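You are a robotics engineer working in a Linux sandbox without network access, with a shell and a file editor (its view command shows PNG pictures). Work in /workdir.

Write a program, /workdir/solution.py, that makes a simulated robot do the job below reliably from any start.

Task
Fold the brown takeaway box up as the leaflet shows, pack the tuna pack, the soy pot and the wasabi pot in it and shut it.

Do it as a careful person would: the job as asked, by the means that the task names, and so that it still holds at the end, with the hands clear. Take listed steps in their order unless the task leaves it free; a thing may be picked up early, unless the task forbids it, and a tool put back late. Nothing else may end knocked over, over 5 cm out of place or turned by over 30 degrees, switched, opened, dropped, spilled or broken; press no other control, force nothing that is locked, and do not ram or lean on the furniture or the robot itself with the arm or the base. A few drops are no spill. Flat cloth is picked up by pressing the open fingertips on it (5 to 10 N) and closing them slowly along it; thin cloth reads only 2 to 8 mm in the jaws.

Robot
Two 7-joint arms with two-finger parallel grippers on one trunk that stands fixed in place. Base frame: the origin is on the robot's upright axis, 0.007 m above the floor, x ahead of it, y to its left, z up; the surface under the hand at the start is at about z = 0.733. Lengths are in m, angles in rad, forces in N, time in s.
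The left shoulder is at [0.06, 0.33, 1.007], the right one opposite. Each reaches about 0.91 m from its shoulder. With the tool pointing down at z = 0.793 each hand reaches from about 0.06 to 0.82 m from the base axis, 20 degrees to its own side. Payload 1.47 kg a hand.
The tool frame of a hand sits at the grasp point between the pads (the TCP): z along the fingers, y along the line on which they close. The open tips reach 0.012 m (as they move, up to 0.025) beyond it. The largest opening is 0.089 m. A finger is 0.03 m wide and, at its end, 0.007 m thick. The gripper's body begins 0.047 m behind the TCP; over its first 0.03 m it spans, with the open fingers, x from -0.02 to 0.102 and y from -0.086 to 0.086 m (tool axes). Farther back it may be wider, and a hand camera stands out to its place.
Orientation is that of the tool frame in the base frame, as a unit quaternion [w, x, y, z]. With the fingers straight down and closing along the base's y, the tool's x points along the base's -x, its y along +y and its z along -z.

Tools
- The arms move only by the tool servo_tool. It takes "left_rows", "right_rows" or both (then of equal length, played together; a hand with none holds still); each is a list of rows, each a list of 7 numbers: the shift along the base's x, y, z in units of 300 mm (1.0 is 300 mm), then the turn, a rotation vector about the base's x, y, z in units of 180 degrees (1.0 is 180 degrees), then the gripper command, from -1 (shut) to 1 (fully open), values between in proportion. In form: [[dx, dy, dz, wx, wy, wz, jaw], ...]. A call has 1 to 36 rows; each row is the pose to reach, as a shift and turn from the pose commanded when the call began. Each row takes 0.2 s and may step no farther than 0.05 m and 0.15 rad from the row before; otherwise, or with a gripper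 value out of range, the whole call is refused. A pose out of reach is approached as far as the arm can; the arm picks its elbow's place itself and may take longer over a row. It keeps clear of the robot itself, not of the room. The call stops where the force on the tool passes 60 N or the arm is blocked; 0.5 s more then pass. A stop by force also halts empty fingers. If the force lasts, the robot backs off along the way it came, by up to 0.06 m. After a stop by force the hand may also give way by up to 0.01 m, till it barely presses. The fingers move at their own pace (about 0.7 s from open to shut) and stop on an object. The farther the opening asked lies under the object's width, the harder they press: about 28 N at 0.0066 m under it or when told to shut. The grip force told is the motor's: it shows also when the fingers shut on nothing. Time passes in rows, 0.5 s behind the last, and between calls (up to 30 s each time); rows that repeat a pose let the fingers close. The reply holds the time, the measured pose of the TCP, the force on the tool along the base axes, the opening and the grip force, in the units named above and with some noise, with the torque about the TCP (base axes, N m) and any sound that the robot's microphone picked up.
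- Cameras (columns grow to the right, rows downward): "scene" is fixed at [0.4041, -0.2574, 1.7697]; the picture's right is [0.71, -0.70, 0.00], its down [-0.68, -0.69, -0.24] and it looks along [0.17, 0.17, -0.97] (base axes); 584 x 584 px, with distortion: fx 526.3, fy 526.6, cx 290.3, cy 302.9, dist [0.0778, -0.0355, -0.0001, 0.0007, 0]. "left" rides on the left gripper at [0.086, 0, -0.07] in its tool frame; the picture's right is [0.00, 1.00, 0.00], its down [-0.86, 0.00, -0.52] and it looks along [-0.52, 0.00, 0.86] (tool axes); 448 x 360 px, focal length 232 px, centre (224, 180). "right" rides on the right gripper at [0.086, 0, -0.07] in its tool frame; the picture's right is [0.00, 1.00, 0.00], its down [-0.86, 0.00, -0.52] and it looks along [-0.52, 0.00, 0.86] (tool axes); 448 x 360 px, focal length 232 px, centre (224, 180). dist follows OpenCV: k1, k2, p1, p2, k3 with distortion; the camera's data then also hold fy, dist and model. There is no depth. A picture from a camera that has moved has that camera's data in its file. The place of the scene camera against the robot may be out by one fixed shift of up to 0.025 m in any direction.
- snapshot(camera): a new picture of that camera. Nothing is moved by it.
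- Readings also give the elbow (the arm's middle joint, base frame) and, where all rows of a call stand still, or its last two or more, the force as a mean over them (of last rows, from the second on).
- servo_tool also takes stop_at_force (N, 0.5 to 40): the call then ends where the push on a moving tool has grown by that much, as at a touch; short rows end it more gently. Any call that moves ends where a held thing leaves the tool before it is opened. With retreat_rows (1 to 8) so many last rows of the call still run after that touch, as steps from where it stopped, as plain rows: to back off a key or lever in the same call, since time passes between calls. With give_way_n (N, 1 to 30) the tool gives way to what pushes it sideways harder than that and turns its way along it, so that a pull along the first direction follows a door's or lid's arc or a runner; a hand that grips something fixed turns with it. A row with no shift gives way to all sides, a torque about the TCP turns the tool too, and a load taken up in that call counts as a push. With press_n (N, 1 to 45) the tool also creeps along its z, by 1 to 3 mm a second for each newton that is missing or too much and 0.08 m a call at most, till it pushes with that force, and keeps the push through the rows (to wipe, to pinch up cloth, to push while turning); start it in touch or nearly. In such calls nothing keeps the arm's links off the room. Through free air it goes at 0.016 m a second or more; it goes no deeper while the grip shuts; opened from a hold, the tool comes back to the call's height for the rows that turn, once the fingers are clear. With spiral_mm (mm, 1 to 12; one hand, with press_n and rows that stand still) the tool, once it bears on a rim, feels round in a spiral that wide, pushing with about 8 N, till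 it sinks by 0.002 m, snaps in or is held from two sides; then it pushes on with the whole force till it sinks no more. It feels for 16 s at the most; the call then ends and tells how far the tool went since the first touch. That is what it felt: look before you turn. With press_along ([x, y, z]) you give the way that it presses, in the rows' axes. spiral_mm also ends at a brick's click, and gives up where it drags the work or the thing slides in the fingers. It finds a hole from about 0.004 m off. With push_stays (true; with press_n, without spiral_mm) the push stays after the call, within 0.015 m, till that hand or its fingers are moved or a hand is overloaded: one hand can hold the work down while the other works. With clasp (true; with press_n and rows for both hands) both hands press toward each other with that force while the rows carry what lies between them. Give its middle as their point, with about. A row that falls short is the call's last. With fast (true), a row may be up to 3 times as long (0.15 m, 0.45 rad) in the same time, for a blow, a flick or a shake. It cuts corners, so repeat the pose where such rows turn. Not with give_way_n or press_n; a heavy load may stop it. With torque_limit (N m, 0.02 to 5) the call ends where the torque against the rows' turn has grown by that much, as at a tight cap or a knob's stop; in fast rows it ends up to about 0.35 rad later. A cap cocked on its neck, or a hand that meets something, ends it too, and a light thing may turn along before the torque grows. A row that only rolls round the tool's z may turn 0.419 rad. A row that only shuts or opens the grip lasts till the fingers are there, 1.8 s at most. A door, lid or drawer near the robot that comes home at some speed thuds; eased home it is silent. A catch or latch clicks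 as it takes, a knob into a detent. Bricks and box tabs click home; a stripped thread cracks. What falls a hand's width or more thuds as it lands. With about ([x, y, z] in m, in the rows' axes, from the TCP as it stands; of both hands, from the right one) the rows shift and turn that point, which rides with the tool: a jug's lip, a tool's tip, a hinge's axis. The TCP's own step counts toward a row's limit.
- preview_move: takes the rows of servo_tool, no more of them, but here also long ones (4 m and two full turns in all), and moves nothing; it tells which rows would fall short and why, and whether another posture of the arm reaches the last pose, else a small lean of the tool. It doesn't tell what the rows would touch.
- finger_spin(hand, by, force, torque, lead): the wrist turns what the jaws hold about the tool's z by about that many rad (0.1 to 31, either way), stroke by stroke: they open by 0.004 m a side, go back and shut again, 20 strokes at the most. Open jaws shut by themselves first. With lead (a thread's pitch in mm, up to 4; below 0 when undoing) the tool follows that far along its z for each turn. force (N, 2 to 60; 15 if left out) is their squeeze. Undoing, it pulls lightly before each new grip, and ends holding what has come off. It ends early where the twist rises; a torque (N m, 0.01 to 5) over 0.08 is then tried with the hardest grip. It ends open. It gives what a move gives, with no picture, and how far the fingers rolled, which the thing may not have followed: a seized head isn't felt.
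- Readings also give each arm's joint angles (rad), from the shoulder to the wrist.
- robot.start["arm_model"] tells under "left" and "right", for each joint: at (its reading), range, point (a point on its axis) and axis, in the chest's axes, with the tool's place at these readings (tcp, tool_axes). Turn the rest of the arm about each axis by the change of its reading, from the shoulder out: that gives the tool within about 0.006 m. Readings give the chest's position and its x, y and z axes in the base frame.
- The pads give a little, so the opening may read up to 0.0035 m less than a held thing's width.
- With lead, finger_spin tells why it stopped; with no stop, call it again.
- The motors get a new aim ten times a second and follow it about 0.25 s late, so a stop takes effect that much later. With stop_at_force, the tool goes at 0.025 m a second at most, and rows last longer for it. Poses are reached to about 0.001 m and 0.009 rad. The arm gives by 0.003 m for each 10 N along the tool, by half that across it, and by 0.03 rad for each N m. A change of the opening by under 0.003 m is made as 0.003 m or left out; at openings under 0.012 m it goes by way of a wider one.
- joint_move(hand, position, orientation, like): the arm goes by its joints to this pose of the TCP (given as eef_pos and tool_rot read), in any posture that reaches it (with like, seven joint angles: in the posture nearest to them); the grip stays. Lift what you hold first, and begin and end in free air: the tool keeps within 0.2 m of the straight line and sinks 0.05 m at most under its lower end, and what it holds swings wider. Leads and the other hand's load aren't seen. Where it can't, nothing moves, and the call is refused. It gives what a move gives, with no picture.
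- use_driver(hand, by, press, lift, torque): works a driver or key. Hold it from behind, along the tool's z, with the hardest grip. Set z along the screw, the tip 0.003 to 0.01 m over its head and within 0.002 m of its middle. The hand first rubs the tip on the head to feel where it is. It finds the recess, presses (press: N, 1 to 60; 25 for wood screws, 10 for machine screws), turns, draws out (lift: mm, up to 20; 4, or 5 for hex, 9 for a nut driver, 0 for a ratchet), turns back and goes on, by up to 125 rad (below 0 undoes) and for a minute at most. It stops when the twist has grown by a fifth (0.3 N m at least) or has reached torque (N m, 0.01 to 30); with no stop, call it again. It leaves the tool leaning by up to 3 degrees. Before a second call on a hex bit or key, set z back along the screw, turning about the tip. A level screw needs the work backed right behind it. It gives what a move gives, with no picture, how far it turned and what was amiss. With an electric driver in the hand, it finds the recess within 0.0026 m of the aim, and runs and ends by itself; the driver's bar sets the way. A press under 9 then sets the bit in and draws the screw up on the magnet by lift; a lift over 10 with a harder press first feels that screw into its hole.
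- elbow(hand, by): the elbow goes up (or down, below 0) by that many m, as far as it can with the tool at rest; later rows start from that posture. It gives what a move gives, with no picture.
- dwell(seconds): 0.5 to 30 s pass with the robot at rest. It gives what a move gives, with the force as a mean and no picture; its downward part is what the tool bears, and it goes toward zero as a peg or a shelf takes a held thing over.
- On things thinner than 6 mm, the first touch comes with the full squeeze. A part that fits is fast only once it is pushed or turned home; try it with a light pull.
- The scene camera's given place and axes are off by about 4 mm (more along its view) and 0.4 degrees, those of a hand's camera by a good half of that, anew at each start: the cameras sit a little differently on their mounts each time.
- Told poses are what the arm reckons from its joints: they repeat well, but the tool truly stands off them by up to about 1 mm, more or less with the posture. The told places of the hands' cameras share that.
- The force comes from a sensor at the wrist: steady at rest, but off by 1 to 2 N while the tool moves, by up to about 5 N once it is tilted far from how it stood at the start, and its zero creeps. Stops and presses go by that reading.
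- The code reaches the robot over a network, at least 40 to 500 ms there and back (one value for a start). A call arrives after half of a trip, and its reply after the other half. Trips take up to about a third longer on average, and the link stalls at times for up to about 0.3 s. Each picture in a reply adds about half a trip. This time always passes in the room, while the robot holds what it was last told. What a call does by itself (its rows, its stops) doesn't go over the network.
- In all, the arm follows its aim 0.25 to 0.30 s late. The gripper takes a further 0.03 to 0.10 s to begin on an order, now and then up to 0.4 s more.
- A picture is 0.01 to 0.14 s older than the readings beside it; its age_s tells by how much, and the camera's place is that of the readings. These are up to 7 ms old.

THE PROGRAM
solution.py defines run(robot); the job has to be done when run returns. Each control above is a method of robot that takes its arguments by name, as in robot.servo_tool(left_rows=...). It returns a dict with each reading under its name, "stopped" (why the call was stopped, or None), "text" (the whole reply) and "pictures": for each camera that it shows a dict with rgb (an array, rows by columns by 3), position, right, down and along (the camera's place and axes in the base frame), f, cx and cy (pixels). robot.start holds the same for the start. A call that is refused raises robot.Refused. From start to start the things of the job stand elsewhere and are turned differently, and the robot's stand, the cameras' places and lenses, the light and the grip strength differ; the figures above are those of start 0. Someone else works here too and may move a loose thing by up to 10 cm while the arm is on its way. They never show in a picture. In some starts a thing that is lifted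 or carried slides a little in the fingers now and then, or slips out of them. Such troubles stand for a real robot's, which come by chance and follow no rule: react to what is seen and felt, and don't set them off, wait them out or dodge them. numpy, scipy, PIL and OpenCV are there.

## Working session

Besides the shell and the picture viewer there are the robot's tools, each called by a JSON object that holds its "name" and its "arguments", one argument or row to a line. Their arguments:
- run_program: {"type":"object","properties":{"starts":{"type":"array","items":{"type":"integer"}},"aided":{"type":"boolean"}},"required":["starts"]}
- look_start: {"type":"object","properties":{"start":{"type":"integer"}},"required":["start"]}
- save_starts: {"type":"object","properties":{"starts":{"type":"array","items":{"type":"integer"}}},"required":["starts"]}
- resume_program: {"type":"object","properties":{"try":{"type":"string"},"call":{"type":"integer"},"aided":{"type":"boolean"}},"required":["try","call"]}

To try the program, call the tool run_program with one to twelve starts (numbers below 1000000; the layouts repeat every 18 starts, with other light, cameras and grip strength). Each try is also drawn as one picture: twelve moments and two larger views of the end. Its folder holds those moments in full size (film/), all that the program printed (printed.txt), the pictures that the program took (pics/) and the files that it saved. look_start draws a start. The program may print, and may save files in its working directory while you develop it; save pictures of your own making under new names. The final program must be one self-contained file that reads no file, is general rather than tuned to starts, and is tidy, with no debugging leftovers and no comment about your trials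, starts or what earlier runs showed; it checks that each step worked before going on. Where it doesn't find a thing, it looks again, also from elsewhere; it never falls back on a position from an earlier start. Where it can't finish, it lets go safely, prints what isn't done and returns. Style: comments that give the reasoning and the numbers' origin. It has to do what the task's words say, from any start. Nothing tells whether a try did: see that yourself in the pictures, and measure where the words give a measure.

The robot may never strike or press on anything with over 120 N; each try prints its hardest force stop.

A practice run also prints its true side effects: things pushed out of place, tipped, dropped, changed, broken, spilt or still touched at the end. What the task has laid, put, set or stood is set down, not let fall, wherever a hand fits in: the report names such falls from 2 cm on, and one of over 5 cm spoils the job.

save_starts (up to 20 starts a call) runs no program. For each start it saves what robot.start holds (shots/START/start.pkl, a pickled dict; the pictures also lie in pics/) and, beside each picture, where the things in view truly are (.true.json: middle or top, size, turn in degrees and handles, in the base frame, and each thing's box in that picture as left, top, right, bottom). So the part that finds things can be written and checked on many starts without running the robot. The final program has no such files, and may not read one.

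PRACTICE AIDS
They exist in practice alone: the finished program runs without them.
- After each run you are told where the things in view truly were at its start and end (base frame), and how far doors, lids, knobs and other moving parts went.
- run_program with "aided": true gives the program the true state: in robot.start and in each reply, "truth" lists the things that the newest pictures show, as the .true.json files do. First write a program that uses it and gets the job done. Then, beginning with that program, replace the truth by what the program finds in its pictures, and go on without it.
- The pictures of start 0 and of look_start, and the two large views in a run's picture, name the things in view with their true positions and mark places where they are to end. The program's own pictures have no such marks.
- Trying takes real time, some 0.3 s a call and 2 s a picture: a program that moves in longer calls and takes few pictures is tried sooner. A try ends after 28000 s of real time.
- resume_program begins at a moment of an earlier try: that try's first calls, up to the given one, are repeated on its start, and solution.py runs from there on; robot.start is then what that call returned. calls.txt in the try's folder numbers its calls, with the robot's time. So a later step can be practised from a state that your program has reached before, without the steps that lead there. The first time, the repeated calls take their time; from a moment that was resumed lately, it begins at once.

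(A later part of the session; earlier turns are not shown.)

{"name": "run_program", "arguments": {
  "starts": [2,8,64],
  "aided": true
}}

```text
start 2: the program crashed; ended at 16 s after 7 calls; force stops 0; side effects: none; picture: runs/045_start2/film.png
truly, at the start (base frame, m): brown takeaway box middle [0.525, -0.243, 0.745], turned 120.0 degrees; tuna pack middle [0.475, 0.22, 0.757], turned -129.0 degrees; brown takeaway box inside top [0.524, -0.244, 0.746], turned 120.0 degrees; soy pot middle [0.532, 0.174, 0.758], turned -129.0 degrees; wasabi pot middle [0.593, 0.126, 0.758], turned -129.0 degrees; order tray middle [0.532, 0.174, 0.747], turned -129.0 degrees; grinder nut middle [0.593, 0.416, 0.906], turned -97.0 degrees; grinder head middle [0.593, 0.416, 0.876], turned -97.0 degrees; brown takeaway box right back ear middle [0.368, -0.204, 0.745], turned to 0.1 degrees (shut 90.0, open 0.0); brown takeaway box right side middle [0.47, -0.146, 0.745], turned to 0.0 degrees (shut 90.0, open 0.0); grinder barrel middle [0.593, 0.416, 0.813], turned -97.0 degrees; brown takeaway box back wall middle [0.423, -0.301, 0.745], turned to 0.0 degrees (shut 90.0, open 0.0); brown takeaway box right lid wing middle [0.273, -0.27, 0.745], turned to 0.0 degrees (shut 90.0, open 0.0); brown takeaway box right front ear middle [0.572, -0.088, 0.745], turned to -0.0 degrees (shut 90.0, open 0.0); grinder foot middle [0.593, 0.416, 0.825], turned -97.0 degrees; brown takeaway box lid middle [0.326, -0.357, 0.745], turned to -0.0 degrees (shut 90.0, open 0.0)
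truly, at the end (base frame, m): brown takeaway box middle [0.525, -0.243, 0.745], turned 120.0 degrees; tuna pack middle [0.475, 0.22, 0.757], turned -129.0 degrees; brown takeaway box inside top [0.524, -0.244, 0.746], turned 120.0 degrees; soy pot middle [0.532, 0.174, 0.758], turned -129.0 degrees; wasabi pot middle [0.593, 0.126, 0.758], turned -129.0 degrees; brown takeaway box front wall middle [0.627, -0.185, 0.745], turned to 0.1 degrees (shut 90.0, open 0.0); brown takeaway box wall top middle [0.652, -0.171, 0.745], turned to 0.0 degrees (shut 90.0, open 0.0); brown takeaway box lid middle [0.326, -0.357, 0.745], turned to -0.0 degrees (shut 90.0, open 0.0); brown takeaway box inner wall middle [0.677, -0.157, 0.745], turned to 0.0 degrees (shut 90.0, open 0.0); brown takeaway box back wall middle [0.423, -0.301, 0.745], turned to 0.0 degrees (shut 90.0, open 0.0); brown takeaway box right front ear middle [0.572, -0.088, 0.745], turned to -0.0 degrees (shut 90.0, open 0.0); brown takeaway box left lid wing middle [0.374, -0.447, 0.745], turned to 0.0 degrees (shut 90.0, open 0.0); brown takeaway box right lid wing middle [0.273, -0.27, 0.745], turned to 0.0 degrees (shut 90.0, open 0.0); brown takeaway box left front ear middle [0.683, -0.282, 0.745], turned to -0.0 degrees (shut 90.0, open 0.0); brown takeaway box left back ear middle [0.479, -0.398, 0.745], turned to 0.1 degrees (shut 90.0, open 0.0); brown takeaway box right back ear middle [0.368, -0.204, 0.745], turned to 0.1 degrees (shut 90.0, open 0.0)
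truly, parts that move: brown takeaway box right back ear turns from 90 (shut) to 0 (open) degrees: 0.1 at the start, 0.1 to 0.1 on the way, 0.1 at the end; brown takeaway box right side turns from 90 (shut) to 0 (open) degrees: 0 at the start, 0 to 0 on the way, 0 at the end; brown takeaway box back wall turns from 90 (shut) to 0 (open) degrees: 0 at the start, 0 to 0 on the way, 0 at the end; brown takeaway box right lid wing turns from 90 (shut) to 0 (open) degrees: 0 at the start, 0 to 0 on the way, 0 at the end; brown takeaway box right front ear turns from 90 (shut) to 0 (open) degrees: -0 at the start, -0 to -0 on the way, -0 at the end; brown takeaway box lid turns from 90 (shut) to 0 (open) degrees: -0 at the start, -0 to -0 on the way, -0 at the end; brown takeaway box front wall turns from 90 (shut) to 0 (open) degrees: 0.1 at the start, 0.1 to 0.1 on the way, 0.1 at the end; brown takeaway box left side turns from 90 (shut) to 0 (open) degrees: 0 at the start, 0 to 0 on the way, 0 at the end
Traceback (most recent call last):
  File "solution.py", line 695, in run
    getattr(job, name)()
    ~~~~~~~~~~~~~~~~~~^^
  File "solution.py", line 646, in place_blank
    self.arms.move({hand: grip.shifted(0.1 * Z) for hand, grip in grips.items()})
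    ~~~~~~~~~~~~~~^^^^^^^^^^^^^^^^^^^^^^^^^^^^^^^^^^^^^^^^^^^^^^^^^^^^^^^^^^^^^^^
  File "solution.py", line 481, in move
    raise Trouble(stopped)
<run_path>.Trouble: left hand out of reach, approached as far as the arm can: row 15 (row 15: the arm is stretched; short by 0.006 m and 0.017 rad)

start 8: the program ran to its end; ended at 49 s after 31 calls; force stops 0; side effects: none; picture: runs/045_start8/film.png
truly, at the start (base frame, m): brown takeaway box middle [0.608, -0.201, 0.751], turned -175.0 degrees; tuna pack middle [0.591, 0.202, 0.763], turned -154.0 degrees; brown takeaway box inside top [0.608, -0.203, 0.752], turned -175.0 degrees; soy pot middle [0.622, 0.138, 0.764], turned -154.0 degrees; wasabi pot middle [0.654, 0.071, 0.764], turned -154.0 degrees; brown takeaway box right side middle [0.497, -0.212, 0.751], turned to 0.0 degrees (shut 90.0, open 0.0); brown takeaway box right front ear middle [0.486, -0.095, 0.751], turned to -0.0 degrees (shut 90.0, open 0.0); brown takeaway box right back ear middle [0.508, -0.328, 0.751], turned to 0.1 degrees (shut 90.0, open 0.0); brown takeaway box front wall middle [0.597, -0.084, 0.751], turned to 0.1 degrees (shut 90.0, open 0.0); brown takeaway box wall top middle [0.595, -0.056, 0.751], turned to 0.0 degrees (shut 90.0, open 0.0); brown takeaway box back wall middle [0.619, -0.318, 0.751], turned to 0.0 degrees (shut 90.0, open 0.0); brown takeaway box inner wall middle [0.592, -0.027, 0.751], turned to 0.0 degrees (shut 90.0, open 0.0); order tray middle [0.622, 0.138, 0.753], turned -154.0 degrees; brown takeaway box right lid wing middle [0.529, -0.442, 0.751], turned to 0.0 degrees (shut 90.0, open 0.0); grinder nut middle [0.711, 0.317, 0.902], turned -98.0 degrees; grinder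 head middle [0.711, 0.317, 0.874], turned -98.0 degrees
truly, at the end (base frame, m): brown takeaway box middle [0.544, -0.248, 0.751], turned -180.0 degrees; tuna pack middle [0.591, 0.202, 0.763], turned -154.0 degrees; brown takeaway box inside top [0.544, -0.25, 0.752], turned -180.0 degrees; soy pot middle [0.622, 0.138, 0.764], turned -154.0 degrees; wasabi pot middle [0.654, 0.071, 0.764], turned -154.0 degrees; brown takeaway box inner wall middle [0.543, -0.073, 0.751], turned to -0.0 degrees (shut 90.0, open 0.0); brown takeaway box lid middle [0.545, -0.477, 0.751], turned to 0.0 degrees (shut 90.0, open 0.0); brown takeaway box wall top middle [0.543, -0.102, 0.751], turned to 0.1 degrees (shut 90.0, open 0.0); brown takeaway box front wall middle [0.543, -0.131, 0.751], turned to -0.0 degrees (shut 90.0, open 0.0); brown takeaway box back wall middle [0.544, -0.365, 0.751], turned to -0.0 degrees (shut 90.0, open 0.0); brown takeaway box right lid wing middle [0.443, -0.481, 0.751], turned to 0.1 degrees (shut 90.0, open 0.0); brown takeaway box left lid wing middle [0.647, -0.48, 0.751], turned to 0.0 degrees (shut 90.0, open 0.0); brown takeaway box left front ear middle [0.655, -0.13, 0.751], turned to 0.0 degrees (shut 90.0, open 0.0); brown takeaway box lid flap middle [0.546, -0.585, 0.751], turned to 0.2 degrees (shut 90.0, open 0.0); brown takeaway box right back ear middle [0.433, -0.365, 0.751], turned to 0.1 degrees (shut 90.0, open 0.0); brown takeaway box right front ear middle [0.431, -0.131, 0.751], turned to 0.0 degrees (shut 90.0, open 0.0)
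truly, parts that move: brown takeaway box right side turns from 90 (shut) to 0 (open) degrees: 0 at the start, 0 to 0 on the way, 0 at the end; brown takeaway box right front ear turns from 90 (shut) to 0 (open) degrees: -0 at the start, -0 to -0 on the way, 0 at the end; brown takeaway box right back ear turns from 90 (shut) to 0 (open) degrees: 0.1 at the start, 0.1 to 0.1 on the way, 0.1 at the end; brown takeaway box front wall turns from 90 (shut) to 0 (open) degrees: 0.1 at the start, -0 to 0.1 on the way, -0 at the end; brown takeaway box wall top turns from 90 (shut) to 0 (open) degrees: 0 at the start, 0 to 0.1 on the way, 0.1 at the end; brown takeaway box back wall turns from 90 (shut) to 0 (open) degrees: 0 at the start, 0 to 0 on the way, -0 at the end; brown takeaway box inner wall turns from 90 (shut) to 0 (open) degrees: 0 at the start, 0 to 0 on the way, -0 at the end; brown takeaway box right lid wing turns from 90 (shut) to 0 (open) degrees: 0 at the start, 0 to 0.1 on the way, 0.1 at the end

start 64: the program crashed; ended at 78 s after 45 calls; force stops 0; side effects: none; picture: runs/045_start64/film.png
truly, at the start (base frame, m): brown takeaway box middle [0.492, -0.196, 0.746], turned -180.0 degrees; tuna pack middle [0.492, 0.07, 0.759], turned 14.0 degrees; brown takeaway box inside top [0.492, -0.198, 0.747], turned -180.0 degrees; soy pot middle [0.476, 0.136, 0.759], turned 14.0 degrees; wasabi pot middle [0.459, 0.204, 0.759], turned 14.0 degrees; brown takeaway box back wall middle [0.493, -0.314, 0.746], turned to 0.0 degrees (shut 90.0, open 0.0); brown takeaway box left back ear middle [0.605, -0.313, 0.746], turned to 0.1 degrees (shut 90.0, open 0.0); brown takeaway box right back ear middle [0.381, -0.313, 0.746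], turned to 0.1 degrees (shut 90.0, open 0.0); brown takeaway box left side middle [0.605, -0.196, 0.746], turned to 0.0 degrees (shut 90.0, open 0.0); brown takeaway box right side middle [0.38, -0.196, 0.746], turned to 0.0 degrees (shut 90.0, open 0.0); brown takeaway box lid middle [0.493, -0.426, 0.746], turned to -0.0 degrees (shut 90.0, open 0.0); grinder nut middle [0.461, 0.352, 0.902], turned -87.0 degrees; brown takeaway box left lid wing middle [0.595, -0.429, 0.746], turned to 0.0 degrees (shut 90.0, open 0.0); brown takeaway box right lid wing middle [0.391, -0.429, 0.746], turned to 0.0 degrees (shut 90.0, open 0.0); grinder head middle [0.461, 0.352, 0.873], turned -87.0 degrees; brown takeaway box front wall middle [0.492, -0.079, 0.746], turned to 0.1 degrees (shut 90.0, open 0.0)
truly, at the end (base frame, m): brown takeaway box middle [0.492, -0.196, 0.746], turned -180.0 degrees; tuna pack middle [0.492, 0.07, 0.759], turned 14.0 degrees; brown takeaway box inside top [0.492, -0.198, 0.747], turned -180.0 degrees; soy pot middle [0.476, 0.136, 0.759], turned 14.0 degrees; wasabi pot middle [0.459, 0.204, 0.759], turned 14.0 degrees; brown takeaway box right front ear middle [0.38, -0.079, 0.746], turned to 0.0 degrees (shut 90.0, open 0.0); brown takeaway box right lid wing middle [0.391, -0.429, 0.746], turned to 0.0 degrees (shut 90.0, open 0.0); brown takeaway box wall top middle [0.492, -0.05, 0.746], turned to 0.1 degrees (shut 90.0, open 0.0); brown takeaway box front wall middle [0.492, -0.079, 0.746], turned to 0.0 degrees (shut 90.0, open 0.0); brown takeaway box inner wall middle [0.492, -0.022, 0.746], turned to -0.0 degrees (shut 90.0, open 0.0); brown takeaway box lid flap middle [0.493, -0.533, 0.746], turned to 0.0 degrees (shut 90.0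, open 0.0); brown takeaway box lid middle [0.493, -0.426, 0.746], turned to 0.0 degrees (shut 90.0, open 0.0); brown takeaway box right side middle [0.38, -0.197, 0.746], turned to 0.0 degrees (shut 90.0, open 0.0); brown takeaway box right back ear middle [0.381, -0.313, 0.746], turned to 0.1 degrees (shut 90.0, open 0.0); brown takeaway box left front ear middle [0.604, -0.079, 0.746], turned to 0.0 degrees (shut 90.0, open 0.0); brown takeaway box back wall middle [0.493, -0.314, 0.746], turned to -0.0 degrees (shut 90.0, open 0.0)
truly, parts that move: brown takeaway box back wall turns from 90 (shut) to 0 (open) degrees: 0 at the start, 0 to 0 on the way, -0 at the end; brown takeaway box left back ear turns from 90 (shut) to 0 (open) degrees: 0.1 at the start, 0.1 to 0.1 on the way, 0.1 at the end; brown takeaway box right back ear turns from 90 (shut) to 0 (open) degrees: 0.1 at the start, 0.1 to 0.1 on the way, 0.1 at the end; brown takeaway box left side turns from 90 (shut) to 0 (open) degrees: 0 at the start, 0 to 0 on the way, -0 at the end; brown takeaway box right side turns from 90 (shut) to 0 (open) degrees: 0 at the start, 0 to 0 on the way, 0 at the end; brown takeaway box lid turns from 90 (shut) to 0 (open) degrees: -0 at the start, -0 to -0 on the way, 0 at the end; brown takeaway box left lid wing turns from 90 (shut) to 0 (open) degrees: 0 at the start, 0 to 0 on the way, 0 at the end; brown takeaway box right lid wing turns from 90 (shut) to 0 (open) degrees: 0 at the start, 0 to 0 on the way, 0 at the end
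Traceback (most recent call last):
  File "solution.py", line 695, in run
    getattr(job, name)()
    ~~~~~~~~~~~~~~~~~~^^
  File "solution.py", line 670, in place_blank
    raise Trouble("the blank would not slide to the work place")
<run_path>.Trouble: the blank would not slide to the work place
```

```bash
cd /workdir && ./L . 260
```

```text
runs/045_start2
== survey call 0 t 0.0 box(-25.0,-143.0,3.5,-60.0) 
6  LOC (0.528,-0.241,-60.1) box(-0.1,-3.3,1.5,0.1) l23/52 r246/251
    tuna pack [0.4755 0.2194] [108.5  52.7] [ 0.5 -0.6 -1. ] [0.108, 0.052, 0.02] 1.0
    wasabi pot [0.597  0.1245] [40. 39.] [ 4.  -1.5 -2. ] [0.042, 0.042, 0.021] 
    soy pot [0.5335 0.1735] [41. 41.] [ 1.5 -0.5 -2. ] [0.042, 0.042, 0.021] 
front (np.float64(0.3240000000000002), np.float64(0.11000000000000043)) tray 0.023657113757035428
== place_blank call 6 t 9.2 box(-0.1,-3.3,1.5,0.1) 
   ! 7 ['left hand out of reach, approached as far as the arm can: row 15 (row 15: the arm is stretched; short by 0.006 m and 0.017 rad)']
{'left': [0.579, 1.325, 0.265, 0.304, 0.096, 1.375, -1.197], 'right': [-0.278, -0.447, 0.265, 2.754, 0.154, 0.829, 1.698]}
runs/045_start64
== survey call 0 t 0.0 box(-58.0,-96.0,4.5,0.0) 
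6  LOC (0.492,-0.197,0.4) box(-0.3,1.0,0.1,-0.4) l101/135 r298/303
    tuna pack [0.4903 0.0706] [99.7 44.3] [-1.7  0.6 -0.6] [0.101, 0.048, 0.021] 1.2
    wasabi pot [0.456 0.206] [42. 40.] [-3.   2.  -0.6] [0.045, 0.045, 0.021] 
    soy pot [0.4755 0.1368] [41.1 39.1] [-0.5  0.8 -0.6] [0.045, 0.045, 0.021] 
front (np.float64(0.2560000000000001), np.float64(-0.05999999999999972)) tray -0.0035729118333401484
== place_blank call 6 t 9.2 box(-0.3,1.0,0.1,-0.4) 
11 touch L e(0,0,0) F(0.0,-0.2,0.3) w0.0 R e(0,0,0) F(0.1,-0.1,0.4) w0.0 box(-0.3,1.0,0.1,-0.4)  [0.7487 0.7438]
13 pressed L e(2,-2,10) F(-1.6,1.9,13.3) w0.0 R e(4,-1,7) F(0.1,-0.1,11.4) w0.0 box(-0.3,1.0,0.1,-0.4)  [np.float64(0.748447205281681), np.float64(0.7437426461143963)]
14 dragged L e(5,-1,10) F(2.4,2.4,12.2) w0.0 R e(5,0,7) F(2.8,2.8,12.3) w0.0 box(-0.3,1.0,0.7,-0.4) 
19  LOC (0.493,-0.195,0.2) box(-0.6,-1.1,0.7,-0.2) l140/148 r78/111 s30/106 +-(0.2,0.3,0.06)
goal [ 0.46   -0.2336  0.    ]
24 touch L e(0,-0,0) F(0.1,-0.2,-0.1) w0.0 R e(0,0,0) F(0.0,0.2,0.3) w0.0 box(-0.6,-1.1,0.7,-0.2)  [0.7487 0.7439]
26 pressed L e(3,-2,10) F(-1.6,1.5,13.0) w0.0 R e(3,-0,7) F(0.3,0.1,11.7) w0.0 box(-0.6,-1.1,0.7,-0.2)  [np.float64(0.7484381049668393), np.float64(0.743742003345709)]
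27 dragged L e(5,-1,10) F(3.4,0.7,11.1) w0.0 R e(5,1,7) F(2.1,3.6,12.8) w0.0 box(-0.6,-1.1,0.6,-0.2) 
32  LOC (0.492,-0.195,0.2) box(-0.3,-0.9,0.6,-0.2) l139/147 r82/117 s26/94 +-(0.2,0.3,0.05)
goal [ 0.46   -0.2336  0.    ]
37 touch L e(0,0,0) F(-0.3,0.3,-0.1) w0.0 R e(0,0,0) F(0.1,0.0,0.3) w0.0 box(-0.3,-0.9,0.6,-0.2)  [0.7488 0.7439]
39 pressed L e(2,-2,10) F(-1.5,1.6,13.1) w0.0 R e(4,0,7) F(0.3,0.0,11.7) w0.0 box(-0.3,-0.9,0.6,-0.2)  [np.float64(0.7483435877138835), np.float64(0.7437415581112659)]
40 dragged L e(6,-1,10) F(3.2,2.7,12.2) w0.0 R e(5,2,7) F(2.2,3.4,12.9) w0.0 box(-0.3,-0.9,0.6,-0.2) 
45  LOC (0.492,-0.195,0.2) box(-0.3,-1.0,0.6,-0.2) l143/150 r81/115 s28/90 +-(0.2,0.3,0.06)
goal [ 0.46   -0.2336  0.    ]
runs/045_start8
== survey call 0 t 0.0 box(58.0,-101.0,9.5,5.0) 
6  LOC (0.605,-0.200,5.4) box(3.2,-1.8,1.5,-0.4) l126/129 r306/320
    tuna pack [0.587  0.2017] [95.3 44.8] [-4.  -0.3 -1. ] [0.096, 0.046, 0.02] 0.2
    wasabi pot [0.652 0.07 ] [42.4 39.6] [-2. -1. -2.] [0.045, 0.045, 0.022] 
    soy pot [0.6172 0.1365] [44.6 40.4] [-4.8 -1.5 -2. ] [0.045, 0.045, 0.022] 
front (np.float64(0.4320000000000003), np.float64(0.13000000000000045)) tray -0.016948082673226755
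== place_blank call 6 t 9.3 box(3.2,-1.8,1.5,-0.4) 
11 touch L e(0,-0,0) F(-0.1,0.0,0.5) w0.0 R e(0,0,0) F(0.0,-0.3,0.3) w0.0 box(4.1,-2.9,1.5,-0.4)  [0.7543 0.7487]
13 pressed L e(3,-2,10) F(-2.3,1.4,11.5) w0.0 R e(4,-0,9) F(0.4,-0.4,11.4) w0.0 box(5.1,-3.0,1.5,-0.4)  [np.float64(0.7541394131310604), np.float64(0.7483423502033734)]
14 dragged L e(6,1,10) F(2.5,2.6,10.8) w0.0 R e(6,1,9) F(3.5,1.5,11.7) w0.0 box(-62.0,-42.8,0.8,-5.4) 
19  LOC (0.541,-0.246,0.3) box(2.9,-2.0,0.8,-0.3) l65/103 r183/192 s6/14 +-(0.2,0.2,0.06)
goal [ 0.5349 -0.2469  0.    ]
== calibrate call 19 t 35.8 box(2.9,-2.0,0.8,-0.3) 
31  LOC (0.544,-0.247,0.2) box(-0.1,-1.0,0.9,-0.2) l94/117 r182/191 s216/236 l69/86 r103/109 s239/253 l82/97 r158/164 s207/222
1.0041963205200584 {'scene': array([ -1.8,  10.8,   6.7,   2.9, -10.1,   6.8]), 'left': array([-0.7, -3. , -3.3,  1.1, -0.3,  3.4]), 'right': array([ 2.8, -2.9, -1.5, -0.4, -4.5,  1.1])}
== end call 31 t 48.5 box(-0.1,-1.0,0.9,-0.2) 
```

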